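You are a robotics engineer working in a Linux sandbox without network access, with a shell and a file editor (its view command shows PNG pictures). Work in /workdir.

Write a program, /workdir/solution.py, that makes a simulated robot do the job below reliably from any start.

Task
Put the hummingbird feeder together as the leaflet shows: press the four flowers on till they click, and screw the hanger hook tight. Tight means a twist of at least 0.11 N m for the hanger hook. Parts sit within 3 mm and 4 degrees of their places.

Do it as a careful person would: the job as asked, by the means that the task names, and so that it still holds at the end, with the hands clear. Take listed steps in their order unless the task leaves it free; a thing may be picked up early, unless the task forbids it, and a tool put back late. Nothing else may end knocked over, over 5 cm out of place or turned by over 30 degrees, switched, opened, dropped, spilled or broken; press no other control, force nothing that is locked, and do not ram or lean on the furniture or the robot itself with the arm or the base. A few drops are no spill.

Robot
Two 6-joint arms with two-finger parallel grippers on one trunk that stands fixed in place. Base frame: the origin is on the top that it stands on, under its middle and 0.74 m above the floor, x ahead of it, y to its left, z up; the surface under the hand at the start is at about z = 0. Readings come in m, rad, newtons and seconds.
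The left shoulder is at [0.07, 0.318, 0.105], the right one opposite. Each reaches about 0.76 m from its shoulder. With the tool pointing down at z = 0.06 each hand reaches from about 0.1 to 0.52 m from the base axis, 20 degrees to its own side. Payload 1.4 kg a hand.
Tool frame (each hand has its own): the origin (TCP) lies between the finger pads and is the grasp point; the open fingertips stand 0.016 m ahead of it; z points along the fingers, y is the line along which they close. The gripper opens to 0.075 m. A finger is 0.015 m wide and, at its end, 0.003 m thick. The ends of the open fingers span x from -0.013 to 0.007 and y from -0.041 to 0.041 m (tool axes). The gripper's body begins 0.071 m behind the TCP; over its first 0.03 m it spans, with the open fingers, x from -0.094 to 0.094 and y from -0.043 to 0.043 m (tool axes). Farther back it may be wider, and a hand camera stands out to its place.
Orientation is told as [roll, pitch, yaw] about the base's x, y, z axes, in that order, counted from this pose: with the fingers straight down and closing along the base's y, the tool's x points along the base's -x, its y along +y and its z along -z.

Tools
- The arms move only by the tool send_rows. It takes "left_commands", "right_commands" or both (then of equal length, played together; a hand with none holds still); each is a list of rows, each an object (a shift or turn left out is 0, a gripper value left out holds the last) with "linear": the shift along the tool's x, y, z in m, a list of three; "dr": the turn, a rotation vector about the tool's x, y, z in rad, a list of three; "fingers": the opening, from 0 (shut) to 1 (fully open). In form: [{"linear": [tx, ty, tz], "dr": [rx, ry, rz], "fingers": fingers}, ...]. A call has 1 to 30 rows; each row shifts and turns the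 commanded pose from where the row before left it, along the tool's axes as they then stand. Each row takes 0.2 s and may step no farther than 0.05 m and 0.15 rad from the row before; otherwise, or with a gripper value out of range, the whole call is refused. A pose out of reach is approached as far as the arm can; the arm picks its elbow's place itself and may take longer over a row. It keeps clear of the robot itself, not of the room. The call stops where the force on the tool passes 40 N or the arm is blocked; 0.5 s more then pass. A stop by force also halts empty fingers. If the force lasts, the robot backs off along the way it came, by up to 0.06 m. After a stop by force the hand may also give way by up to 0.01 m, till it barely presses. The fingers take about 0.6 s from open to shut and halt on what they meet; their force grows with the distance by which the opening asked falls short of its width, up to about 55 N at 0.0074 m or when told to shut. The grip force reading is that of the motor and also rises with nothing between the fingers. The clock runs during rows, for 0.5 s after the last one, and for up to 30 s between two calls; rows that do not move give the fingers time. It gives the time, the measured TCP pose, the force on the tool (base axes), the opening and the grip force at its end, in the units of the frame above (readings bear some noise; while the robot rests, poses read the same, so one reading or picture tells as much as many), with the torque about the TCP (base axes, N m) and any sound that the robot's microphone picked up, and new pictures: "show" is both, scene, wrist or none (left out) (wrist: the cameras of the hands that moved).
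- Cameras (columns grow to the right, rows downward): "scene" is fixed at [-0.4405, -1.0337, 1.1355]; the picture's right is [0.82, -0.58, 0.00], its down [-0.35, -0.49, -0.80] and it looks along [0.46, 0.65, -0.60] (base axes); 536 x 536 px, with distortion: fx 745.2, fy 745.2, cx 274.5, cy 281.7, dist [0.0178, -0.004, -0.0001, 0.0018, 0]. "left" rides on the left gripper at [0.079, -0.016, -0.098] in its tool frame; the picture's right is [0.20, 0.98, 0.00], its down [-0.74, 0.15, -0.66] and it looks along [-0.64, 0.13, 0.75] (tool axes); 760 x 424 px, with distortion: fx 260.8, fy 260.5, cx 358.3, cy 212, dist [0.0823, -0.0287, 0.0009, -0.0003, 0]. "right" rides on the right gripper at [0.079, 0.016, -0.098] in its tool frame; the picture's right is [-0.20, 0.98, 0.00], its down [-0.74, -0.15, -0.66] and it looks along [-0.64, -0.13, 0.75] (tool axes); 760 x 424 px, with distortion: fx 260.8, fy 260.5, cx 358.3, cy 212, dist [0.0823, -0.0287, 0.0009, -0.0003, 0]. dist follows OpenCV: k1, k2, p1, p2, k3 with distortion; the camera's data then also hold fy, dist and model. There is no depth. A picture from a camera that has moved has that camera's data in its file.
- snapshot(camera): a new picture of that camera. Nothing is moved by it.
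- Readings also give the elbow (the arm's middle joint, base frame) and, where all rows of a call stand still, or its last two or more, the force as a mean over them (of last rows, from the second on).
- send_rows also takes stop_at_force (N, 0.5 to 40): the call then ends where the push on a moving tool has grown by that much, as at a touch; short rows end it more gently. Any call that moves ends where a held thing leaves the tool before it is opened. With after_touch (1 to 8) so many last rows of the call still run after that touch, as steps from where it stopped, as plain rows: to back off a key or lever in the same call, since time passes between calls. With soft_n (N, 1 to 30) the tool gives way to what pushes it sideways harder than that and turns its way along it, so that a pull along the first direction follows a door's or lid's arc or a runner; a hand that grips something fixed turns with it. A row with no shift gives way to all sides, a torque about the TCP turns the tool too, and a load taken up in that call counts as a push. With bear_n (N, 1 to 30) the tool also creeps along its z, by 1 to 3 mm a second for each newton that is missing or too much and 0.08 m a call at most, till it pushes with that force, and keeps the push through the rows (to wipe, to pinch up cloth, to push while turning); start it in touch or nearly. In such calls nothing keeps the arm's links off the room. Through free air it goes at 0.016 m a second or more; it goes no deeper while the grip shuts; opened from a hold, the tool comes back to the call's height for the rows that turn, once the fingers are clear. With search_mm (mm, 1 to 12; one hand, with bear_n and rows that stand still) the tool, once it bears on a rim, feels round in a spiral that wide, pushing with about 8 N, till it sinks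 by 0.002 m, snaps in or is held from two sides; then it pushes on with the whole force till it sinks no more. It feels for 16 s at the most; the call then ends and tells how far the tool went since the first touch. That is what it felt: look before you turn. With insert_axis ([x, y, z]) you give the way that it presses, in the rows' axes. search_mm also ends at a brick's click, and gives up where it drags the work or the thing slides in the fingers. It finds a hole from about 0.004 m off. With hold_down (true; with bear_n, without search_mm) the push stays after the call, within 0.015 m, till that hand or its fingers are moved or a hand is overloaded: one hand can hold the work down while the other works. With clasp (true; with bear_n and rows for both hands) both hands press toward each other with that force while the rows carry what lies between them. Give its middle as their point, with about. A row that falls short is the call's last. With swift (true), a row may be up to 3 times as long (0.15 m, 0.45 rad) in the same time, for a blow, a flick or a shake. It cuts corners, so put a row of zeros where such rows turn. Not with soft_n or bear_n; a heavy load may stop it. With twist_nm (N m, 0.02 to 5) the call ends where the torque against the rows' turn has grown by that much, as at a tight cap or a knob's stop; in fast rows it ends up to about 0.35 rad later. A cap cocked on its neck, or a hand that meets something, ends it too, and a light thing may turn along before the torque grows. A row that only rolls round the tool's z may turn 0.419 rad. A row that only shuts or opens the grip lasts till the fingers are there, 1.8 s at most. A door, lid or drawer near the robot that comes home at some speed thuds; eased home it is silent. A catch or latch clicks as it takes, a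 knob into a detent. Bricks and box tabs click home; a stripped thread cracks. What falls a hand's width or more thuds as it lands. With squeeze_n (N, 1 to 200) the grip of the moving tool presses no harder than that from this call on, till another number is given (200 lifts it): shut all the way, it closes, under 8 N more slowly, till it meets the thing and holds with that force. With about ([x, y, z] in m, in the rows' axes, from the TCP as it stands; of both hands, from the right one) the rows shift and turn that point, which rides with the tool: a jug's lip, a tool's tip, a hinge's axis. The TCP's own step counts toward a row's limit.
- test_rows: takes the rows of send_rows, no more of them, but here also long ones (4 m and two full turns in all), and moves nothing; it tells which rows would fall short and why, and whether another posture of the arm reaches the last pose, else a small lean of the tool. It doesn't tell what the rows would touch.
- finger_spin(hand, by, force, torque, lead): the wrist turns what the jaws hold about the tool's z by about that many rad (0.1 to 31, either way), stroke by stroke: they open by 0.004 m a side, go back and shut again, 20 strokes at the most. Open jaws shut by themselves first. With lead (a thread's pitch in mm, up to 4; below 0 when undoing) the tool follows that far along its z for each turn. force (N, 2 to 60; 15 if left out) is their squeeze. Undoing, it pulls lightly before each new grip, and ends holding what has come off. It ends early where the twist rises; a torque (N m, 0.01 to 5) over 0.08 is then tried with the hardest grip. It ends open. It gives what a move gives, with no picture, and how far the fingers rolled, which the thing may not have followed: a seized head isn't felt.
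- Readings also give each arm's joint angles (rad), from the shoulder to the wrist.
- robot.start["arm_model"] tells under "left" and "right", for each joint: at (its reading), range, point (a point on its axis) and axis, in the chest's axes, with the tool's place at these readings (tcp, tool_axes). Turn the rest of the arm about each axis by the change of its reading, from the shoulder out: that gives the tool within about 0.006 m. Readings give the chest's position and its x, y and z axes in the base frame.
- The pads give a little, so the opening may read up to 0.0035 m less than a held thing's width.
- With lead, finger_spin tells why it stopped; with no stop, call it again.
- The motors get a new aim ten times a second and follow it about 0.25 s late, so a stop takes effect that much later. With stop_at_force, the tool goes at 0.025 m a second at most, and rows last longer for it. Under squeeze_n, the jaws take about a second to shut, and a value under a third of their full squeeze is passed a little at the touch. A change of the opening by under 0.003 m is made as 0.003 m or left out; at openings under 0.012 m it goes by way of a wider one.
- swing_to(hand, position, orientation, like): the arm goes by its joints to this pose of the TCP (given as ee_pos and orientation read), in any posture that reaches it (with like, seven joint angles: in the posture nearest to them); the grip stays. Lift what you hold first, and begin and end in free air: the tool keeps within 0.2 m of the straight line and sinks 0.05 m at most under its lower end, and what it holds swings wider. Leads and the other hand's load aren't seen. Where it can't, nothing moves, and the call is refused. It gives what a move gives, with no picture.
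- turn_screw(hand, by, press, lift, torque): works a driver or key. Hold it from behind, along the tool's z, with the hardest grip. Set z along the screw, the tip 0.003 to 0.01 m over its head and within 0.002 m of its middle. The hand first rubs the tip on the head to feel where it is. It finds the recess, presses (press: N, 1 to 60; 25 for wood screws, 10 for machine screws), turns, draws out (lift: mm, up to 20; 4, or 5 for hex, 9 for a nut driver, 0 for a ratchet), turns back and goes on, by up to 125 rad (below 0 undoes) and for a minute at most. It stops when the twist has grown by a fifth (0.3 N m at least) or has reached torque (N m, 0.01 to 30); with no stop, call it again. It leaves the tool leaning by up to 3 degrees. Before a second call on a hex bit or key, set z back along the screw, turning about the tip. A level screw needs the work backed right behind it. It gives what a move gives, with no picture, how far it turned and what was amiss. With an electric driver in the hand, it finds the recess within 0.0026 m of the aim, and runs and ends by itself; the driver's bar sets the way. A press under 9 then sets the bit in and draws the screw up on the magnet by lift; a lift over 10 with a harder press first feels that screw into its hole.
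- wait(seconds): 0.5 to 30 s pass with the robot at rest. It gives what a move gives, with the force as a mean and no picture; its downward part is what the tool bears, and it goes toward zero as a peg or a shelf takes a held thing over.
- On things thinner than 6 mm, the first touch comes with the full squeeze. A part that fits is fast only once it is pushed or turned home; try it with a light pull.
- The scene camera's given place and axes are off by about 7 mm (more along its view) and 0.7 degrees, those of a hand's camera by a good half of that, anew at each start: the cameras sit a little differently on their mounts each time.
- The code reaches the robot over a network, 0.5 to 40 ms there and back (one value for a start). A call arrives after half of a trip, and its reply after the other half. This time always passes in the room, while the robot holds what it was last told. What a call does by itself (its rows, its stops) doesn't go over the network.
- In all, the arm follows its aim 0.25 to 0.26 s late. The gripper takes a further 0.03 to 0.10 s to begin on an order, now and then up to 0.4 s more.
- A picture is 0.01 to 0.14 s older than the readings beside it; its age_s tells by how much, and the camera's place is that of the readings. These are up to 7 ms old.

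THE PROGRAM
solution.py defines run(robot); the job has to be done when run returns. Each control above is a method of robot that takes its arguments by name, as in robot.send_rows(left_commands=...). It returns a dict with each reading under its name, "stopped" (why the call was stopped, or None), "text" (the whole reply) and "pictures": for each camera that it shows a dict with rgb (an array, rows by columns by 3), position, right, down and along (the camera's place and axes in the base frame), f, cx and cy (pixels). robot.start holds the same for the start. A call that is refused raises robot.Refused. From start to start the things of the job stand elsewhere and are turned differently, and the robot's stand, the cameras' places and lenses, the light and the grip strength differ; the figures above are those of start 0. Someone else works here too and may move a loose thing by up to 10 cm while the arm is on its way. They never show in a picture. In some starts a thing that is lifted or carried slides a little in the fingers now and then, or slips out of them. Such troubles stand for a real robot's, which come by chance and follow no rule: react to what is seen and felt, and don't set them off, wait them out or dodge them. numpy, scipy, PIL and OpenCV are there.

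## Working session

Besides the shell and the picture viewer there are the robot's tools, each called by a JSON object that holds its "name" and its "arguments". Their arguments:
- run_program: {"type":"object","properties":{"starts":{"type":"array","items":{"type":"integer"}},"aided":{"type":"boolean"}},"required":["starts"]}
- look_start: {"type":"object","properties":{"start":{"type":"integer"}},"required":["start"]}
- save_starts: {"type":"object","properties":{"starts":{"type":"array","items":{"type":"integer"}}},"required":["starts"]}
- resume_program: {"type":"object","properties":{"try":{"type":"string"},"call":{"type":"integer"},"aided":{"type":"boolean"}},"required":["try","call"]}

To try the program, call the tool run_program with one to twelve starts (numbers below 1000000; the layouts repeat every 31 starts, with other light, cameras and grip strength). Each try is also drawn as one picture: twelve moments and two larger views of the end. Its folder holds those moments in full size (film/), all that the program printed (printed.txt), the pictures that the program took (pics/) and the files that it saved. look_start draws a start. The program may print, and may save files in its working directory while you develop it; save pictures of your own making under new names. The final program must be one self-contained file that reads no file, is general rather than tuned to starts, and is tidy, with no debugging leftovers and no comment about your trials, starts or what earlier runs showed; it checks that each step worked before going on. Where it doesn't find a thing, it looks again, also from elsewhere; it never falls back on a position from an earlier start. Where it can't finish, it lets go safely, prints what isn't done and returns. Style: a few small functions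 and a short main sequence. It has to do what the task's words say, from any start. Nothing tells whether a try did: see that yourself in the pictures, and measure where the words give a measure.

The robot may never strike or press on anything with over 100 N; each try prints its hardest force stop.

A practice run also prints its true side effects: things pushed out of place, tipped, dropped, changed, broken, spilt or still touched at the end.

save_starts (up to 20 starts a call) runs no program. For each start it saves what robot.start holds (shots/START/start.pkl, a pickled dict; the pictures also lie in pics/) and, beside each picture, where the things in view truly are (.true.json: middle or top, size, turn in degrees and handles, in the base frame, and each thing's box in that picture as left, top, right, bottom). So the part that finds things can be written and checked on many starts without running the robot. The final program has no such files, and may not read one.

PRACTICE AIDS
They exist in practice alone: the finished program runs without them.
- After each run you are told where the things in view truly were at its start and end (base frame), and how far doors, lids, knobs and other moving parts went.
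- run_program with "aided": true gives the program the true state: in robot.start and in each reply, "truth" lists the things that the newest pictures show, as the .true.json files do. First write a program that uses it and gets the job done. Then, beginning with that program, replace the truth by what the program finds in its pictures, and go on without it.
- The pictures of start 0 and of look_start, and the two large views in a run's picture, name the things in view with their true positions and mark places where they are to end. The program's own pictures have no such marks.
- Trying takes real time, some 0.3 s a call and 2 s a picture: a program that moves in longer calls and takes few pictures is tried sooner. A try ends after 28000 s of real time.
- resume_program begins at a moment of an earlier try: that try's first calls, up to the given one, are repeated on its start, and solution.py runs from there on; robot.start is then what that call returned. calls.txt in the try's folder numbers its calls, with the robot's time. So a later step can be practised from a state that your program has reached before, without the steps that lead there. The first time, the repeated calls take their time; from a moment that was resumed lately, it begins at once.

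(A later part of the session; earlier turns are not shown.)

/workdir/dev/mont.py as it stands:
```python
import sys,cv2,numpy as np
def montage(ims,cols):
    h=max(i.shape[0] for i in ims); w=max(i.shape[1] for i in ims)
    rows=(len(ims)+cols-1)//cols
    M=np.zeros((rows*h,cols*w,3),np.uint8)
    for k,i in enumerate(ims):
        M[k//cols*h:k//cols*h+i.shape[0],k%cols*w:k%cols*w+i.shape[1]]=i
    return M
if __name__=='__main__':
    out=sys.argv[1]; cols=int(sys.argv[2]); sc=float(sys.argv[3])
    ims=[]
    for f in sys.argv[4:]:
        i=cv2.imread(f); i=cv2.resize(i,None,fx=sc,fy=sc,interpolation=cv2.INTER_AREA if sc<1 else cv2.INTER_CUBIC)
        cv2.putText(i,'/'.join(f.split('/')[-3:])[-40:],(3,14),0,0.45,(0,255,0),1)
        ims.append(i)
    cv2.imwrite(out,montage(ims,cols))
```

{"name": "run_program", "arguments": {"starts": [7,17,1,5,2,3,4,6,8,9,10,11], "aided": true}}

```text
start 7: the program ran to its end; ended at 765 s after 512 calls; force stops 0; side effects: none; picture: runs/026_start7/film.png
truly, at the start (base frame, m): nectar dish middle [0.255, 0.057, 0.048], turned -99.0 degrees; perch ring middle [0.388, 0.263, 0.006], turned -85.0 degrees; feeder cover middle [0.378, -0.264, 0.015], turned 100.0 degrees; ant moat middle [0.062, 0.098, 0.013], turned 92.0 degrees; feeder flower middle [0.458, 0.09, 0.008], turned -45.0 degrees; feeder flower middle [0.405, -0.122, 0.008], turned 19.0 degrees; feeder flower middle [0.395, -0.053, 0.008], turned 138.0 degrees; feeder flower middle [0.107, -0.051, 0.008], turned -104.0 degrees; hanger hook middle [0.469, 0.21, 0.014], turned 48.0 degrees; hook block middle [0.395, 0.415, 0.01], turned -90.0 degrees; feeder leaflet middle [0.609, 0.191, 0.133], turned -90.0 degrees; yellow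 plant label middle [0.441, 0.6, 0.03], turned -90.0 degrees; purple pot middle [0.352, 0.612, 0.037], turned -90.0 degrees; pink plant label middle [0.439, 0.64, 0.03], turned -90.0 degrees; label stand middle [0.44, 0.66, 0.011], turned -90.0 degrees; purple plant label middle [0.439, 0.68, 0.03], turned -90.0 degrees
truly, at the end (base frame, m): nectar dish middle [0.273, 0.054, 0.061], turned -96.0 degrees; perch ring middle [0.411, 0.265, 0.006], turned -80.0 degrees; feeder cover middle [0.378, -0.264, 0.015], turned 100.0 degrees; ant moat middle [0.062, 0.098, 0.013], turned 92.0 degrees; feeder flower middle [0.458, 0.09, 0.008], turned -45.0 degrees; feeder flower middle [0.405, -0.122, 0.008], turned 19.0 degrees; feeder flower middle [0.395, -0.053, 0.008], turned 138.0 degrees; feeder flower middle [0.107, -0.051, 0.008], turned -104.0 degrees; hanger hook middle [0.303, 0.065, 0.009], turned 168.0 degrees; hook block middle [0.395, 0.415, 0.01], turned -90.0 degrees; blue pot middle [0.265, 0.612, 0.037], turned -90.0 degrees; purple pot middle [0.352, 0.612, 0.037], turned -90.0 degrees; yellow plant label middle [0.441, 0.6, 0.03], turned -90.0 degrees; pink pot middle [0.265, 0.7, 0.037], turned -90.0 degrees; pink plant label middle [0.439, 0.64, 0.03], turned -90.0 degrees; yellow pot middle [0.352, 0.7, 0.037], turned -90.0 degrees
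p0@65 <the fingers met something by the hanger hook.> trouble@75 p0@141 <the fingers met something by the hanger hook.> trouble@151 p0@218 <the perch ring does not go on.> trouble@374 p0@455 <the nectar dish is not where it was.> trouble@501 | Not done: fitting the perch ring, fitting the feeder cover, fitting the feeder flower, fitting the feeder flower, fitting the feeder flower, fitting t

start 17: the program ran to its end; ended at 844 s after 525 calls; force stops 0; side effects: none; picture: runs/026_start17/film.png
truly, at the start (base frame, m): nectar dish middle [0.38, -0.289, 0.048], turned 32.0 degrees; perch ring middle [0.34, -0.058, 0.006], turned -93.0 degrees; feeder cover middle [0.191, -0.664, 0.015], turned -152.0 degrees; ant moat middle [0.28, 0.172, 0.013], turned -107.0 degrees; feeder flower middle [0.242, -0.238, 0.008], turned 143.0 degrees; feeder flower middle [0.135, -0.261, 0.008], turned 60.0 degrees; feeder flower middle [0.227, -0.488, 0.008], turned -66.0 degrees; feeder flower middle [0.227, -0.388, 0.008], turned 174.0 degrees; hanger hook middle [0.211, -0.12, 0.009], turned -109.0 degrees; yellow plant label middle [0.441, 0.3, 0.03], turned -90.0 degrees; purple pot middle [0.352, 0.312, 0.037], turned -90.0 degrees; pink plant label middle [0.439, 0.34, 0.03], turned -90.0 degrees; purple plant label middle [0.439, 0.38, 0.03], turned -90.0 degrees; label stand middle [0.44, 0.36, 0.011], turned -90.0 degrees; yellow pot middle [0.352, 0.4, 0.037], turned -90.0 degrees; blue plant label middle [0.439, 0.42, 0.03], turned -90.0 degrees
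truly, at the end (base frame, m): nectar dish middle [0.365, -0.283, 0.048], turned 15.0 degrees; perch ring middle [0.365, -0.283, 0.024], turned -124.0 degrees; feeder cover middle [0.365, -0.283, 0.05], turned -93.0 degrees; ant moat middle [0.364, -0.283, 0.077], turned 176.0 degrees; feeder flower middle [0.333, -0.247, 0.054], turned 114.0 degrees; feeder flower middle [0.4, -0.251, 0.054], turned -165.0 degrees; feeder flower middle [0.397, -0.319, 0.054], turned -29.0 degrees; feeder flower middle [0.329, -0.315, 0.054], turned -66.0 degrees; hanger hook middle [0.365, -0.283, 0.149], turned -30.0 degrees; blue pot middle [0.265, 0.312, 0.037], turned -90.0 degrees; pink pot middle [0.265, 0.4, 0.037], turned -90.0 degrees; yellow pot middle [0.352, 0.4, 0.037], turned -90.0 degrees; pink plant label middle [0.439, 0.34, 0.03], turned -90.0 degrees; purple plant label middle [0.439, 0.38, 0.03], turned -90.0 degrees; yellow plant label middle [0.441, 0.3, 0.03], turned -90.0 degrees; blue plant label middle [0.439, 0.42, 0.03], turned -90.0 degrees
p0@70 p1@120 p2@157 p3@189 p4@222 p5@278 p6@311 p7@346 p8@405 | The feeder is put together.

start 1: the program ran to its end; ended at 1054 s after 708 calls; force stops 0; side effects: none; picture: runs/026_start1/film.png
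truly, at the start (base frame, m): nectar dish middle [0.197, -0.005, 0.048], turned -108.0 degrees; perch ring middle [0.371, 0.234, 0.006], turned -89.0 degrees; feeder cover middle [0.465, -0.269, 0.015], turned 109.0 degrees; ant moat middle [0.209, 0.234, 0.013], turned -78.0 degrees; feeder flower middle [0.224, -0.136, 0.008], turned 11.0 degrees; feeder flower middle [0.276, -0.308, 0.008], turned 105.0 degrees; feeder flower middle [0.33, -0.02, 0.008], turned 179.0 degrees; feeder flower middle [0.446, -0.069, 0.008], turned 11.0 degrees; hanger hook middle [0.222, 0.371, 0.011], turned -17.0 degrees; hook block middle [0.395, 0.415, 0.01], turned -90.0 degrees; feeder leaflet middle [0.594, 0.099, 0.133], turned -88.0 degrees; yellow plant label middle [0.441, 0.6, 0.03], turned -90.0 degrees; purple pot middle [0.352, 0.612, 0.037], turned -90.0 degrees; blue pot middle [0.265, 0.612, 0.037], turned -90.0 degrees; pink plant label middle [0.439, 0.64, 0.03], turned -90.0 degrees; label stand middle [0.44, 0.66, 0.011], turned -90.0 degrees
truly, at the end (base frame, m): nectar dish middle [0.399, 0.176, 0.048], turned 123.0 degrees; perch ring middle [0.398, 0.176, 0.024], turned 116.0 degrees; feeder cover middle [0.398, 0.176, 0.05], turned 53.0 degrees; ant moat middle [0.4, 0.176, 0.077], turned -156.0 degrees; feeder flower middle [0.392, 0.224, 0.054], turned -156.0 degrees; feeder flower middle [0.405, 0.129, 0.054], turned 83.0 degrees; feeder flower middle [0.446, 0.183, 0.054], turned 31.0 degrees; feeder flower middle [0.351, 0.17, 0.054], turned -22.0 degrees; hanger hook middle [0.399, 0.176, 0.152], turned 5.0 degrees; hook block middle [0.395, 0.415, 0.01], turned -90.0 degrees; blue pot middle [0.265, 0.612, 0.037], turned -90.0 degrees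; purple pot middle [0.352, 0.612, 0.037], turned -90.0 degrees; yellow plant label middle [0.441, 0.6, 0.03], turned -90.0 degrees; pink pot middle [0.265, 0.7, 0.037], turned -90.0 degrees; pink plant label middle [0.439, 0.64, 0.03], turned -90.0 degrees; yellow pot middle [0.352, 0.7, 0.037], turned -90.0 degrees
p0@62 p1@115 p2@152 p3@188 p4@230 p5@263 p6@294 p7@328 <the feeder is not where it was.> trouble@453 p7@530 <the hanger hook is not where it was.> trouble@546 p7@611 <the hanger hook is not where it was.> trouble@628 p7@690 <the hanger hook is not where it was.> trouble@706 | Not done: fitting the hanger hook, screwing the hook tight

start 5: the program ran to its end; ended at 1055 s after 719 calls; force stops 0; side effects: none; picture: runs/026_start5/film.png
truly, at the start (base frame, m): nectar dish middle [0.352, 0.097, 0.048], turned -4.0 degrees; perch ring middle [0.298, 0.348, 0.006], turned 100.0 degrees; feeder cover middle [0.481, -0.132, 0.015], turned -131.0 degrees; ant moat middle [0.462, 0.427, 0.013], turned 5.0 degrees; feeder flower middle [0.171, 0.064, 0.008], turned -36.0 degrees; feeder flower middle [0.195, 0.187, 0.008], turned -39.0 degrees; feeder flower middle [0.237, -0.152, 0.008], turned -178.0 degrees; feeder flower middle [0.335, -0.16, 0.008], turned -100.0 degrees; hanger hook middle [0.403, 0.594, 0.009], turned -110.0 degrees; feeder leaflet middle [0.609, 0.304, 0.133], turned -88.0 degrees; hook block middle [0.395, 0.515, 0.01], turned -90.0 degrees; yellow plant label middle [0.441, 0.7, 0.03], turned -90.0 degrees; purple pot middle [0.352, 0.712, 0.037], turned -90.0 degrees
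truly, at the end (base frame, m): perch ring middle [0.334, 0.384, 0.024], turned 76.0 degrees; feeder cover middle [0.334, 0.384, 0.05], turned -15.0 degrees; ant moat middle [0.334, 0.383, 0.077], turned 19.0 degrees; feeder flower middle [0.375, 0.408, 0.054], turned 66.0 degrees; feeder flower middle [0.31, 0.426, 0.054], turned -167.0 degrees; feeder flower middle [0.358, 0.342, 0.054], turned 25.0 degrees; hanger hook middle [0.334, 0.383, 0.153], turned -170.0 degrees; hook block middle [0.395, 0.515, 0.01], turned -90.0 degrees; feeder leaflet middle [0.609, 0.304, 0.133], turned -88.0 degrees; blue pot middle [0.265, 0.712, 0.037], turned -90.0 degrees
p0@67 p1@96 p2@138 p3@173 p4@218 p5@254 p6@287 p7@317 <the left arm was stopped: stopped in row 6 (left hand): the h> trouble@331 p7@402 <the left arm was stopped: stopped in row 7 (left hand): the h> trouble@437 <the dish is not to be seen.> trouble@508 p7@570 <the feeder is not where it was.> trouble@711 <the left arm was stopped: out of reach.> trouble@717 | Not done: fitting the hanger hook, screwing the hook tight

start 2: the program ran to its end; ended at 1077 s after 717 calls; force stops 0; side effects: none; picture: runs/026_start2/film.png
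truly, at the start (base frame, m): nectar dish middle [0.168, 0.067, 0.048], turned -114.0 degrees; perch ring middle [0.303, 0.4, 0.006], turned -87.0 degrees; feeder cover middle [0.475, -0.063, 0.015], turned 7.0 degrees; ant moat middle [0.367, 0.64, 0.013], turned 11.0 degrees; feeder flower middle [0.398, -0.181, 0.008], turned -32.0 degrees; feeder flower middle [0.145, 0.227, 0.008], turned 84.0 degrees; feeder flower middle [0.3, -0.037, 0.008], turned 26.0 degrees; hanger hook middle [0.282, 0.329, 0.014], turned -167.0 degrees; feeder leaflet middle [0.581, 0.257, 0.133], turned -93.0 degrees; hook block middle [0.395, 0.565, 0.01], turned -90.0 degrees
truly, at the end (base frame, m): nectar dish middle [0.256, 0.091, 0.048], turned -99.0 degrees; perch ring middle [0.256, 0.09, 0.024], turned -153.0 degrees; feeder cover middle [0.256, 0.091, 0.05], turned 49.0 degrees; ant moat middle [0.367, 0.64, 0.013], turned 11.0 degrees; feeder flower middle [0.398, -0.181, 0.008], turned -32.0 degrees; feeder flower middle [0.141, 0.227, 0.008], turned 83.0 degrees; feeder flower middle [0.26, 0.043, 0.054], turned 24.0 degrees; feeder flower middle [0.192, -0.124, 0.008], turned -75.0 degrees; hanger hook middle [0.38, 0.188, 0.009], turned -174.0 degrees; hook block middle [0.395, 0.565, 0.01], turned -90.0 degrees; feeder leaflet middle [0.581, 0.257, 0.133], turned -93.0 degrees
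p0@66 <the fingers met something by the hanger hook.> trouble@76 p0@143 p1@222 p2@257 p3@291 <the left arm was stopped: out of reach.> trouble@300 p3@371 <the feeder flower does not go on.> trouble@628 p3@706 <the left arm was stopped: out of reach.> trouble@715 | Not done: fitting the feeder flower, fitting the feeder flower, fitting the feeder flower, fitting the ant moat, fitting the hanger hook, screwing the

start 3: the program ran to its end; ended at 1030 s after 633 calls; force stops 0; side effects: none; picture: runs/026_start3/film.png
truly, at the start (base frame, m): nectar dish middle [0.375, 0.138, 0.048], turned -131.0 degrees; perch ring middle [0.512, 0.274, 0.006], turned 134.0 degrees; feeder cover middle [0.224, 0.041, 0.015], turned 35.0 degrees; ant moat middle [0.484, 0.507, 0.013], turned -83.0 degrees; feeder flower middle [0.414, 0.013, 0.008], turned -112.0 degrees; feeder flower middle [0.223, 0.319, 0.008], turned 151.0 degrees; feeder flower middle [0.157, 0.201, 0.008], turned 13.0 degrees; feeder flower middle [0.065, -0.068, 0.008], turned -178.0 degrees; hanger hook middle [0.591, 0.384, 0.009], turned 90.0 degrees; hook block middle [0.674, 0.363, 0.01], turned -139.0 degrees; feeder leaflet middle [0.582, -0.003, 0.133], turned -135.0 degrees; blue pot middle [0.691, 0.599, 0.037], turned -135.0 degrees; purple pot middle [0.752, 0.537, 0.037], turned -135.0 degrees; yellow plant label middle [0.806, 0.466, 0.03], turned -135.0 degrees
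truly, at the end (base frame, m): nectar dish middle [0.367, 0.142, 0.048], turned -164.0 degrees; perch ring middle [0.367, 0.142, 0.024], turned 60.0 degrees; feeder cover middle [0.367, 0.143, 0.05], turned -30.0 degrees; ant moat middle [0.367, 0.143, 0.077], turned 168.0 degrees; feeder flower middle [0.355, 0.189, 0.054], turned -131.0 degrees; feeder flower middle [0.413, 0.155, 0.054], turned -93.0 degrees; feeder flower middle [0.32, 0.131, 0.054], turned 126.0 degrees; feeder flower middle [0.379, 0.097, 0.054], turned 74.0 degrees; hanger hook middle [0.367, 0.142, 0.149], turned -86.0 degrees
truly, parts that move: side window handle turns from 0 (shut) to 90 (open) degrees: 0 at the start, 0 to 0 on the way, 0 at the end
p0@66 p1@98 p2@131 p3@163 p4@198 p5@237 <the fingers missed the feeder flower.> trouble@278 p5@345 p6@392 p7@425 p8@507 | The feeder is put together.

start 4: the program ran to its end; ended at 787 s after 506 calls; force stops 0; side effects: none; picture: runs/026_start4/film.png
truly, at the start (base frame, m): nectar dish middle [0.303, -0.23, 0.048], turned 95.0 degrees; perch ring middle [0.306, 0.016, 0.006], turned 176.0 degrees; feeder cover middle [0.366, -0.455, 0.015], turned 51.0 degrees; ant moat middle [-0.009, -0.161, 0.013], turned 14.0 degrees; feeder flower middle [0.22, -0.368, 0.008], turned -153.0 degrees; feeder flower middle [0.11, -0.116, 0.008], turned 95.0 degrees; feeder flower middle [0.265, -0.655, 0.008], turned -78.0 degrees; feeder flower middle [0.144, -0.475, 0.008], turned 130.0 degrees; hanger hook middle [0.129, 0.126, 0.009], turned 172.0 degrees; yellow plant label middle [0.391, 0.35, 0.03], turned -90.0 degrees; pink plant label middle [0.389, 0.39, 0.03], turned -90.0 degrees; purple pot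 middle [0.302, 0.362, 0.037], turned -90.0 degrees; purple plant label middle [0.389, 0.43, 0.03], turned -90.0 degrees; label stand middle [0.39, 0.41, 0.011], turned -90.0 degrees; hook block middle [0.345, 0.165, 0.01], turned -90.0 degrees; blue plant label middle [0.389, 0.47, 0.03], turned -90.0 degrees
truly, at the end (base frame, m): nectar dish middle [0.302, -0.23, 0.048], turned 95.0 degrees; perch ring middle [0.303, -0.231, 0.024], turned 106.0 degrees; feeder cover middle [0.303, -0.23, 0.05], turned 75.0 degrees; ant moat middle [-0.009, -0.161, 0.013], turned 14.0 degrees; feeder flower middle [0.262, -0.255, 0.054], turned -51.0 degrees; feeder flower middle [0.344, -0.206, 0.054], turned 76.0 degrees; feeder flower middle [0.278, -0.189, 0.054], turned 130.0 degrees; feeder flower middle [0.327, -0.271, 0.054], turned 162.0 degrees; hanger hook middle [0.129, 0.126, 0.009], turned 172.0 degrees; blue pot middle [0.215, 0.362, 0.037], turned -90.0 degrees; purple pot middle [0.302, 0.362, 0.037], turned -90.0 degrees; pink pot middle [0.215, 0.45, 0.037], turned -90.0 degrees; yellow pot middle [0.302, 0.45, 0.037], turned -90.0 degrees; yellow plant label middle [0.391, 0.35, 0.03], turned -90.0 degrees; pink plant label middle [0.389, 0.39, 0.03], turned -90.0 degrees; purple plant label middle [0.389, 0.43, 0.03], turned -90.0 degrees
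p0@65 p1@97 p2@131 p3@163 p4@195 p5@229 p6@275 <the right arm was stopped: out of reach.> trouble@280 p6@353 <the right arm was stopped: out of reach.> trouble@359 p6@423 <the right arm was stopped: out of reach.> trouble@429 p6@497 <the right arm was stopped: out of reach.> trouble@503 | Not done: fitting the ant moat, fitting the hanger hook, screwing the hook tight

start 6: the program ran to its end; ended at 962 s after 668 calls; force stops 0; side effects: none; picture: runs/026_start6/film.png
truly, at the start (base frame, m): nectar dish middle [0.359, 0.12, 0.048], turned 87.0 degrees; perch ring middle [0.328, 0.388, 0.006], turned -7.0 degrees; feeder cover middle [0.403, -0.125, 0.015], turned 90.0 degrees; ant moat middle [0.249, 0.579, 0.013], turned 134.0 degrees; feeder flower middle [0.196, -0.016, 0.008], turned -102.0 degrees; feeder flower middle [0.188, 0.203, 0.008], turned -127.0 degrees; feeder flower middle [0.282, -0.045, 0.008], turned 137.0 degrees; feeder flower middle [0.189, -0.077, 0.008], turned 75.0 degrees; hanger hook middle [0.388, 0.483, 0.016], turned -27.0 degrees; feeder leaflet middle [0.572, 0.263, 0.133], turned -88.0 degrees; hook block middle [0.398, 0.557, 0.01], turned -113.0 degrees
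truly, at the end (base frame, m): nectar dish middle [0.335, 0.399, 0.048], turned -135.0 degrees; perch ring middle [0.335, 0.399, 0.024], turned 77.0 degrees; feeder cover middle [0.335, 0.399, 0.05], turned -76.0 degrees; ant moat middle [0.334, 0.399, 0.077], turned 147.0 degrees; feeder flower middle [0.376, 0.374, 0.054], turned -16.0 degrees; feeder flower middle [0.36, 0.44, 0.054], turned -148.0 degrees; hanger hook middle [0.335, 0.399, 0.152], turned -166.0 degrees; hook block middle [0.398, 0.557, 0.01], turned -113.0 degrees; feeder leaflet middle [0.572, 0.263, 0.133], turned -88.0 degrees
p0@66 p1@122 p2@159 p3@191 p4@224 p5@256 p6@287 p7@322 <the feeder is not where it was.> trouble@468 <the dish is not to be seen.> trouble@545 <the dish is not to be seen.> trouble@607 <the dish is not to be seen.> trouble@668 | Not done: fitting the hanger hook, screwing the hook tight

start 8: the program ran to its end; ended at 858 s after 581 calls; force stops 0; side effects: none; picture: runs/026_start8/film.png
truly, at the start (base frame, m): nectar dish middle [0.375, 0.239, 0.048], turned 2.0 degrees; perch ring middle [0.344, 0.435, 0.006], turned -88.0 degrees; feeder cover middle [0.368, 0.032, 0.015], turned -167.0 degrees; ant moat middle [0.154, 0.361, 0.013], turned 16.0 degrees; feeder flower middle [0.225, 0.14, 0.008], turned 120.0 degrees; feeder flower middle [0.32, -0.088, 0.008], turned 163.0 degrees; feeder flower middle [0.267, -0.108, 0.008], turned -173.0 degrees; feeder flower middle [0.177, 0.251, 0.008], turned 48.0 degrees; hanger hook middle [0.226, 0.595, 0.011], turned -131.0 degrees; feeder leaflet middle [0.588, 0.326, 0.133], turned -93.0 degrees; hook block middle [0.287, 0.607, 0.01], turned -106.0 degrees
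truly, at the end (base frame, m): nectar dish middle [0.375, 0.239, 0.048], turned 2.0 degrees; perch ring middle [0.375, 0.239, 0.024], turned -132.0 degrees; feeder cover middle [0.376, 0.238, 0.05], turned -119.0 degrees; ant moat middle [0.375, 0.239, 0.077], turned 152.0 degrees; feeder flower middle [0.33, 0.225, 0.054], turned -179.0 degrees; feeder flower middle [0.422, 0.252, 0.054], turned -180.0 degrees; feeder flower middle [0.389, 0.192, 0.054], turned 176.0 degrees; feeder flower middle [0.363, 0.284, 0.054], turned -54.0 degrees; hanger hook middle [0.448, 0.173, 0.039], turned 135.0 degrees; hook block middle [0.287, 0.607, 0.01], turned -106.0 degrees; feeder leaflet middle [0.588, 0.326, 0.133], turned -93.0 degrees
p0@69 p1@98 p2@133 p3@165 p4@197 p5@232 p6@266 p7@297 <the hanger hook does not sit right.> trouble@388 <the dish is not to be seen.> trouble@456 p7@518 <the hanger hook is not to be seen.> trouble@518 <the dish is not to be seen.> trouble@581 | Not done: fitting the hanger hook, screwing the hook tight

start 9: the program ran to its end; ended at 856 s after 531 calls; force stops 0; side effects: none; picture: runs/026_start9/film.png
truly, at the start (base frame, m): nectar dish middle [0.322, 0.09, 0.048], turned 110.0 degrees; perch ring middle [0.459, 0.283, 0.006], turned -137.0 degrees; feeder cover middle [0.187, -0.051, 0.015], turned -142.0 degrees; ant moat middle [0.584, 0.521, 0.013], turned -107.0 degrees; feeder flower middle [0.241, 0.206, 0.008], turned 113.0 degrees; feeder flower middle [0.191, 0.273, 0.008], turned -156.0 degrees; feeder flower middle [0.143, 0.13, 0.008], turned -169.0 degrees; feeder flower middle [-0.014, 0.12, 0.008], turned 54.0 degrees; hanger hook middle [0.502, 0.468, 0.009], turned -121.0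 degrees; hook block middle [0.643, 0.368, 0.01], turned -135.0 degrees; feeder leaflet middle [0.588, 0.019, 0.133], turned -135.0 degrees; blue pot middle [0.691, 0.599, 0.037], turned -135.0 degrees; purple pot middle [0.752, 0.537, 0.037], turned -135.0 degrees
truly, at the end (base frame, m): nectar dish middle [0.325, 0.09, 0.048], turned 110.0 degrees; perch ring middle [0.326, 0.09, 0.024], turned -154.0 degrees; feeder cover middle [0.325, 0.09, 0.05], turned -155.0 degrees; ant moat middle [0.584, 0.521, 0.013], turned -107.0 degrees; feeder flower middle [0.28, 0.106, 0.054], turned 146.0 degrees; feeder flower middle [0.309, 0.045, 0.054], turned -142.0 degrees; feeder flower middle [0.341, 0.136, 0.054], turned 157.0 degrees; feeder flower middle [-0.005, 0.122, 0.008], turned 55.0 degrees; hanger hook middle [0.502, 0.468, 0.009], turned -121.0 degrees
truly, parts that move: side window handle turns from 0 (shut) to 90 (open) degrees: 0 at the start, 0 to 0 on the way, 0 at the end
p0@65 p1@94 p2@137 p3@170 p4@201 p5@234 <there is no way to take the feeder flower.> trouble@246 p5@317 <the left arm was stopped: out of reach.> trouble@333 p5@411 <the left arm was stopped: out of reach.> trouble@427 p5@504 <the left arm was stopped: out of reach.> trouble@519 | Not done: fitting the feeder flower, fitting the ant moat, fitting the hanger hook, screwing the hook tight

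start 10: the program ran to its end; ended at 911 s after 615 calls; force stops 0; side effects: hf flower3 is still touched; picture: runs/026_start10/film.png
truly, at the start (base frame, m): nectar dish middle [0.295, 0.235, 0.048], turned -89.0 degrees; perch ring middle [0.288, 0.464, 0.006], turned -90.0 degrees; feeder cover middle [0.389, 0.022, 0.015], turned -56.0 degrees; ant moat middle [0.108, 0.53, 0.013], turned 15.0 degrees; feeder flower middle [0.408, 0.251, 0.008], turned -45.0 degrees; feeder flower middle [0.182, -0.059, 0.008], turned 15.0 degrees; feeder flower middle [0.218, 0.035, 0.008], turned -56.0 degrees; hanger hook middle [0.407, 0.596, 0.009], turned -158.0 degrees; feeder leaflet middle [0.557, 0.374, 0.133], turned -91.0 degrees; hook block middle [0.332, 0.609, 0.01], turned -92.0 degrees
truly, at the end (base frame, m): nectar dish middle [0.306, 0.21, 0.048], turned -90.0 degrees; perch ring middle [0.306, 0.212, 0.024], turned -151.0 degrees; feeder cover middle [0.306, 0.211, 0.05], turned -99.0 degrees; ant moat middle [0.108, 0.53, 0.013], turned 15.0 degrees; feeder flower middle [0.139, 0.053, 0.008], turned -134.0 degrees; feeder flower middle [0.267, 0.183, 0.054], turned 107.0 degrees; feeder flower middle [0.182, -0.059, 0.008], turned 15.0 degrees; feeder flower middle [0.257, 0.221, 0.126], turned 31.0 degrees; hanger hook middle [0.407, 0.596, 0.009], turned -158.0 degrees; feeder leaflet middle [0.557, 0.374, 0.133], turned -91.0 degrees; hook block middle [0.332, 0.609, 0.01], turned -92.0 degrees
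p0@66 p1@117 p2@157 <the left arm was stopped: out of reach.> trouble@163 p2@230 <the left arm was stopped: out of reach.> trouble@235 p2@303 <the left arm was stopped: out of reach.> trouble@308 p2@379 p3@416 <the feeder flower does not go on.> trouble@615 <the left arm cannot reach that far.> trouble@615 <the left arm cannot reach that far.> trouble@615 <the left arm cannot reach that far.> trouble@615 | Not done: fitting the feeder flower, fitting the feeder flower, fitting the feeder flower, fitting the ant moat, fitting the hanger hook, screwing the

start 11: the program ran to its end; ended at 1088 s after 681 calls; force stops 0; side effects: none; picture: runs/026_start11/film.png
truly, at the start (base frame, m): nectar dish middle [0.324, 0.236, 0.048], turned -87.0 degrees; perch ring middle [0.326, 0.499, 0.006], turned -91.0 degrees; feeder cover middle [0.325, 0.022, 0.015], turned -78.0 degrees; ant moat middle [0.421, 0.697, 0.013], turned 74.0 degrees; feeder flower middle [0.127, 0.048, 0.008], turned 158.0 degrees; feeder flower middle [0.204, 0.356, 0.008], turned -96.0 degrees; feeder flower middle [0.145, 0.191, 0.008], turned 48.0 degrees; feeder flower middle [0.348, -0.106, 0.008], turned -52.0 degrees; hanger hook middle [0.33, 0.71, 0.009], turned 154.0 degrees; feeder leaflet middle [0.592, 0.3, 0.133], turned -87.0 degrees; hook block middle [0.348, 0.655, 0.01], turned -83.0 degrees
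truly, at the end (base frame, m): nectar dish middle [0.321, 0.249, 0.048], turned -89.0 degrees; perch ring middle [0.321, 0.249, 0.024], turned -154.0 degrees; feeder cover middle [0.32, 0.249, 0.05], turned -30.0 degrees; ant moat middle [0.321, 0.249, 0.077], turned 10.0 degrees; feeder flower middle [0.332, 0.203, 0.054], turned 102.0 degrees; feeder flower middle [0.308, 0.296, 0.054], turned 113.0 degrees; feeder flower middle [0.274, 0.238, 0.054], turned 64.0 degrees; feeder flower middle [0.367, 0.262, 0.054], turned 21.0 degrees; hanger hook middle [0.321, 0.249, 0.149], turned 143.0 degrees; feeder leaflet middle [0.592, 0.3, 0.133], turned -87.0 degrees; hook block middle [0.348, 0.655, 0.01], turned -83.0 degrees
p0@64 p1@96 p2@130 p3@163 p4@195 p5@227 <the fingers met something by the feeder flower.> trouble@238 p5@303 p6@349 p7@382 p8@480 <the feeder is not where it was.> trouble@494 p8@560 | The feeder is put together.
```

```bash
cd /workdir; cat > dev/tr.sh <<'E'
#!/bin/bash
# tr.sh RUN [N lines before] [which trouble]
awk -v n=${2:-14} -v k=${3:-1} '{a[NR]=$0} /^Trouble:/{c++; if(c==k){for(i=NR-n;i<=NR;i++) print substr(a[i],1,190); exit}}' /workdir/runs/$1/log.txt | sed -E 's/ +/ /g; s/ dish \[[^]]*\]//'
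E
chmod +x dev/tr.sh; for r in 1 6; do echo "#### $r"; sed -n '/checkpoint p7/,/^Trouble/p' runs/026_start$r/log.txt | sed -E 's/ +/ /g; s/ dish \[[^]]*\]//' | grep -v "down [1-9]" | cut -c1-150 | head -75; done
```

```text
#### 1
== checkpoint p7 call 328 t 494 cpu 40 real 763
 awkward 0.0
 take hanger hook left cost 0.45 pitch 33 [-0.06 -0.53 2.64 0.8 2.13 1.17]
 vantage [ 0. -0.06 0. ] -0.86
 spot hanger hook 0.87 0.87 [-4.3 3.2 -1.8]
 [339 511s] down 0 e[-0.3 0.2 0.1] 0.1d f[-1 -2 2] w24.2 
 [340 512s] shut e[-0.1 0.4 0.1] 0.1d f[ 1 -5 5] w2.7 | true z -10 tilt 92
 held 0.88 [ -1.8 -0.4 0.3 -8.2 -11.2 19.1]
 [348 528s] down -3 e[-2.1 0.1 0.4] 0.4d f[ 0 -1 2] w2.7 | true z 0 tilt 1
 take hanger hook left cost 0.68 pitch 20 [0.41 0.1 1.8 1.03 1.89 1.04]
 vantage [0. 0. 0.] -0.95
 spot hanger hook 0.84 0.84 [ 3. 1.7 -2.4]
 [360 545s] down 0 e[1.4 0.7 2. ] 0.1d f[ 1 -3 3] w44.9 
 [361 546s] shut e[0.7 1.1 0.6] 0.2d f[ 3 -3 5] w3.4 | true z 0 tilt 0
 vantage [ 0.04 -0.06 0. ] -0.68
 held 0.82 [ 0.2 0.6 -1.1 90.9 25.1 238.1]
 spot feeder 0.59 0.6 [ 0. -0.2 0.6]
 held 0.85 [ 0.2 0.4 0.4 2.4 -12.1 29.4]
 spot feeder 0.0 0.63 [ 0.4 -0.5 -1. ]
 held 0.76 [ 0.1 -0. -0.6 -16.7 -24.7 -40.1]
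 spot feeder 0.0 0.74 [-0.4 0.5 1.3]
 [376 565s] down -4 e[0.3 2.2 3.5] 0.5d f[ 5 -2 6] w3.4 | true z 94 tilt 0 off [ 0 -1] t0
 held 0.7 [ 0. -0.7 -0.7 -68.9 5.5 -221.4]
 spot feeder 0.41 0.8 [1.2 1.7 0.4]
 offset [ 1. 0.3 93.8]
 held 0.76 [ 0.4 -0.2 -1.4 38. 29.9 88.5]
 spot feeder 0.0 0.72 [ 0.6 -3.1 0.5]
 offset [ 1.8 -0.9 94.7]
 [382 572s] turned e[ 1. -1.7 2. ] 0.7d f[-4 2 -6] w3.4 | true z 94 tilt 0 off [0 0] t0
 held 0.75 [ 0.6 0.4 -0.8 94.2 10.4 247.2]
 spot feeder 0.0 0.58 [-1.7 5.1 7.8]
 [389 583s] down -4 e[-4.1 5.5 5.7] 0.9d f[ 2 -3 8] w3.4 | true z 94 tilt 1 off [-1 1] t1
 held 0.71 [ 0.7 -0.2 -0.5 -7.4 -15. -23.7]
 spot feeder 0.0 0.59 [-3.4 4.3 0.7]
 offset [ 8.4 -0.6 95.9]
 held 0.75 [ 1.3 0.1 -0.9 41.7 36.5 108.3]
 spot feeder 0.0 0.62 [0.3 0.3 9. ]
 [398 593s] down -4 e[-5.9 6.2 3.5] 1.5d f[ 1 -5 7] w3.4 | true z 94 tilt 1 off [-1 1] t1
 held 0.75 [ 0.3 -0.3 -0.8 32.9 -6.7 71. ]
 spot feeder 0.0 0.61 [-1.8 1.1 -2.2]
 offset [ 3.6 -0.6 96.3]
 held 0.75 [ 0.9 0.3 -0.9 -122.4 31.2 -277.2]
 spot feeder 0.0 0.15 [ 0.3 -1.5 6.3]
 [406 602s] down -4 e[-2.9 3.7 5.5] 0.8d f[-1 0 10] w3.4 | true z 94 tilt 0 off [0 0] t0
 held 0.75 [ 3.3 -0.4 -0.4 -47.7 -14.3 -100.1]
 spot feeder 0.0 0.63 [ 0.6 1.7 -1.2]
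 offset [ 2.5 -0.5 95.5]
 held 0.82 [ 0.7 0.2 -0.3 57.6 24.9 132.5]
 spot feeder 0.0 0.74 [-1.1 -2.8 1.1]
 offset [ 1.4 -2.8 95.1]
 [411 607s] turned e[-0.6 -1.5 2.4] 0.5d f[-5 2 -8] w3.4 | true z 94 tilt 0 off [-1 0] t0
 held 0.78 [ -0.3 0. -0.3 -2.7 -18.5 -9. ]
 spot feeder 0.0 0.24 [ 3.4 -2.1 6.1]
 [417 618s] down -4 e[-2. 2.8 5.2] 0.3d f[ 2 -2 6] w3.4 | true z 94 tilt 0 off [-1 0] t0
 held 0.76 [ 0.2 -0.3 -0.4 -46.3 5.8 -108.3]
 spot feeder 0.0 0.57 [ 1.6 -3.8 -0.3]
 offset [-0.4 1.8 95.5]
 held 0.86 [ 1.3 0. -0.7 36.2 47.7 70.2]
 spot feeder 0.0 0.61 [ 0.1 -7.1 0.8]
 offset [ 1.8 -3.9 95.7]
 [423 624s] turned e[-1. -1.9 2.6] 0.6d f[-5 2 -8] w3.4 | true z 94 tilt 1 off [-1 1] t1
 held 0.78 [ 0.7 0.1 -0.7 -22.2 26.2 -51.3]
 spot feeder 0.0 0.51 [ 3.3 -0.5 8.5]
 [429 635s] down -4 e[-2.6 2.4 4.5] 1.2d f[-2 2 7] w3.2 | true z 94 tilt 0 off [0 0] t0
 held 0.73 [ 3.5 -0.2 -0.3 2.5 3.3 10.5]
 spot feeder 0.0 0.58 [-1.2 0.3 -1.2]
 offset [ 1.8 -0.7 93. ]
 held 0.81 [ 0.8 0.3 -0.9 83.8 25.1 156.5]
 spot feeder 0.0 0.65 [-0.4 -1.9 0.3]
 offset [ 0.9 -2.4 94.7]
 [437 644s] turned e[-0.3 -1.2 3.1] 0.7d f[-4 2 -7] w3.2 | true z 94 tilt 1 off [-1 0] t1
 vantage [ 0.08 -0.06 0. ] -0.67
 held 0.81 [ 0.7 0.1 -0.6 57.4 38.5 92.8]
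 spot feeder 0.0 0.1 [ 2.4 4.1 -1.8]
 held 0.8 [ -0.3 0.2 -0.9 -83.2 -23.7 -127.5]
#### 6
== checkpoint p7 call 322 t 460 cpu 36 real 711
 awkward 0.0
 take hanger hook left cost 0.30 pitch 0 [1.23 0.07 2.17 0.9 1.57 0.03]
 vantage [0. 0. 0.] -0.98
 spot hanger hook 0.69 0.69 [-1.9 3.4 -4.7]
 [332 472s] down 0 e[-1.6 1.5 0.5] 0.3d f[-1 0 4] w23.9 
 [333 473s] shut e[-1.3 2. 0.1] 0.3d f[ 1 -1 5] w3.0 | true z -11 tilt 96
 held 0.7 [ 0.4 -1.1 0.1 -249.8 -9.8 -30.1]
 [342 488s] down -3 e[0. 0.1 1.3] 0.3d f[0 2 2] w3.0 | true z -3 tilt 97
 take hanger hook left cost 0.28 pitch 33 [-0.28 -0.23 2.51 0.29 1.45 -0.15]
 vantage [0.04 0. 0. ] -0.89
 spot hanger hook 0.73 0.73 [ 1.1 0.5 -12.2]
 [355 504s] down 0 e[ 0.1 -0.5 0.5] 0.4d f[-1 0 4] w23.9 
 [356 505s] shut e[ 0.3 -0.4 0.3] 0.5d f[0 1 4] w2.8 | true z -11 tilt 97
 held 0.87 [ 1.1 -0.2 -1.3 78.1 21.2 -38. ]
 [366 525s] down -3 e[ 7.7 -1.6 7.7] 6.2d f[-2 3 10] w2.8 | true z 5 tilt 7 the left forearm leant on something, up to 16 N
 take hanger hook left cost 0.65 pitch 20 [-0.4 -0.11 2.03 0.92 1.4 -0.49]
 vantage [0. 0. 0.] -0.97
 spot hanger hook 0.85 0.85 [-0.4 -3.5 -0.1]
 [378 543s] down 0 e[-0.3 0.1 0.3] 0.5d f[-1 1 4] w45.1 
 [379 544s] shut e[-0.2 0.2 -0.8] 0.5d f[-2 0 4] w3.2 | true z 0 tilt 0
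 vantage [ 0.08 -0.12 0. ] -0.71
 held 0.85 [ 0.6 -0.4 -0.2 44.9 -8. 105.9]
 spot feeder 0.57 0.69 [ 5.3 -4. 0.7]
 held 0.71 [ 0.9 -0. -0.1 -5.1 4.1 -3.5]
 spot feeder 0.0 0.75 [ 0. -0.3 0.6]
 [392 562s] down -4 e[-2.2 0.3 3.6] 0.5d f[ 5 -3 4] w3.2 | true z 95 tilt 0 off [0 0] t0
 held 0.73 [ -1.1 0.3 -0.9 -19.3 -4.5 -41.4]
 spot feeder 0.0 0.8 [-1.2 -0.7 -0.1]
 offset [ 1. 0.1 93.8]
 held 0.71 [ 0.6 -0.6 -0.8 18. 3.4 32. ]
 spot feeder 0.0 0.79 [ 0. -2.6 0.1]
 offset [ 2. -0. 94.1]
 [400 571s] turned e[ 0.8 -2. 1.7] 0.8d f[-7 2 -4] w3.2 | true z 94 tilt 0 off [-1 0] t0
 held 0.75 [ -0.1 0.2 -0.7 88.8 -9. 263.7]
 spot feeder 0.0 0.58 [-6.4 4.9 6.5]
 [406 581s] down -4 e[-9. 5. 7.1] 1.7d f[-1 1 9] w3.0 | true z 96 tilt 2 off [ 4 -2] t2
 held 0.75 [ 0.1 0.1 -0.6 -23.9 -3.8 -62.3]
 spot feeder 0.0 0.57 [-10.4 6.4 0.9]
 offset [ 7.8 9.4 97.6]
 held 0.77 [ 0.1 -0. -0.3 -21.4 -3.2 -62.9]
 spot feeder 0.0 0.55 [-1.7 0.1 8.4]
 [415 590s] down -4 e[-7.7 5.8 7.8] 1.2d f[ 2 -2 8] w3.0 | true z 96 tilt 2 off [ 4 -2] t2
 held 0.8 [-0.1 0.1 -0.2 22.8 -3.4 72.6]
 spot feeder 0.0 0.61 [-4.5 2.3 1.1]
 offset [ 1.8 1. 97.5]
 held 0.8 [ 0.6 -0.2 -0.1 -9.4 14. -41.2]
 spot feeder 0.38 0.78 [2.2 2.3 1.1]
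 offset [ 2.7 0.3 97.2]
 [421 597s] turned e[1.7 1. 2.1] 0.6d f[-7 3 -6] w3.0 | true z 95 tilt 2 off [ 1 -4] t2
 held 0.77 [ 0.7 0. -0.6 -31. 49. -95.3]
 spot feeder 0.06 0.25 [1.4 0.1 8. ]
 [428 609s] down -4 e[-3.7 3.8 5.3] 1.0d f[ 5 -1 11] w3.2 | true z 94 tilt 0 off [-1 0] t0
 held 0.74 [ 0.9 -0.7 -0.3 -8.2 -22.7 -29.3]
 spot feeder 0.06 0.6 [ 3.7 -1.7 -0.7]
 offset [ 0.5 -1.9 95.2]
 held 0.73 [ 0.5 0.2 -0.4 47.3 4. 121.9]
 spot feeder 0.0 0.57 [ 4.5 -2.6 -0.2]
 offset [ 0.6 -2.5 95.6]
 [433 614s] turned e[0.3 0.5 2.1] 0.8d f[-6 2 -8] w3.0 | true z 94 tilt 1 off [-1 0] t1
 held 0.67 [ 0.6 0.6 -0.3 -5.5 26.9 8.1]
 spot feeder 0.0 0.58 [ 5.3 -2. 9. ]
 [439 625s] down -4 e[-3.6 2.5 5.7] 0.6d f[ 6 -3 8] w3.0 | true z 94 tilt 1 off [-1 0] t1
 held 0.68 [ 0. -0. -0.5 -8.1 2.2 -15.5]
 spot feeder 0.0 0.58 [ 2.8 -4.9 -0.2]
 offset [-0.6 1.7 96.2]
 held 0.85 [ -0.3 -0.4 0.2 5.5 -25.4 -0.6]
 spot feeder 0.0 0.53 [ 2.4 -7.3 0.6]
 offset [-1.9 1.1 96.5]
 [444 630s] turned e[0.7 0.1 2.3] 0.7d f[-7 2 -9] w3.0 | true z 94 tilt 1 off [-2 1] t1
 held 0.74 [ 0.2 0.4 0.1 2.6 13.8 25.8]
 spot feeder 0.0 0.7 [ 5. -3.2 8.7]
 [449 639s] down -4 e[-3.7 2.9 -1. ] 1.2d f[ 6 -4 6] w3.0 | true z 94 tilt 0 off [1 0] t0
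 held 0.67 [ 0.3 -0.2 0.2 32.3 22.8 64.8]
 spot feeder 0.0 0.7 [ 3.2 -3.1 -7.3]
```

```bash
cd /workdir; ls runs/026_start1/*.jpg | sed 's/.*fit//' | tr '\n' ' ' | cut -c900-2400; grep -n "checkpoint p7" -B3 runs/026_start1/log.txt | head -5
```

```text
061_spot0.jpg 062_held70.jpg 063_spot41.jpg 064_held76.jpg 065_spot0.jpg 066_held75.jpg 067_spot0.jpg 068_held71.jpg 069_spot0.jpg 070_held75.jpg 071_spot0.jpg 072_held75.jpg 073_spot0.jpg 074_held75.jpg 075_spot0.jpg 076_held75.jpg 077_spot0.jpg 078_held82.jpg 079_spot0.jpg 080_held78.jpg 081_spot0.jpg 082_held76.jpg 083_spot0.jpg 084_held86.jpg 085_spot0.jpg 086_held78.jpg 087_spot0.jpg 088_held73.jpg 089_spot0.jpg 090_held81.jpg 091_spot0.jpg 092_held81.jpg 093_spot0.jpg 094_held80.jpg 095_spot0.jpg 096_held78.jpg 097_spot0.jpg 098_held89.jpg 099_spot0.jpg 100_spot0.jpg 101_spot0.jpg 102_spot0.jpg 103_spot0.jpg 104_spot0.jpg 105_spot0.jpg 106_spot0.jpg 107_spot0.jpg 
172-   placed ant moat 0.77 [ 0.3  0.3 -1.2] tilt [-0.1 -0.2]
173-   spot feeder 0.65 0.67 [0.5 0.3 0.2]
174-  [328 494s] done e[0. 0. 0.] 0.0d f[-3  2 -3] w74.6 | true z 64 tilt 0 off [0 0] dish [0.227, 0.08] t0
175:== checkpoint p7 call 328 t 494 cpu 40 real 763
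--
```

```bash
cd /workdir/runs/026_start1; python ../../dev/mont.py /tmp/m.png 3 1 fit057* fit059* fit061* fit063* fit065* fit067* fit069* fit075* fit099*
```

```text
(no output)
```

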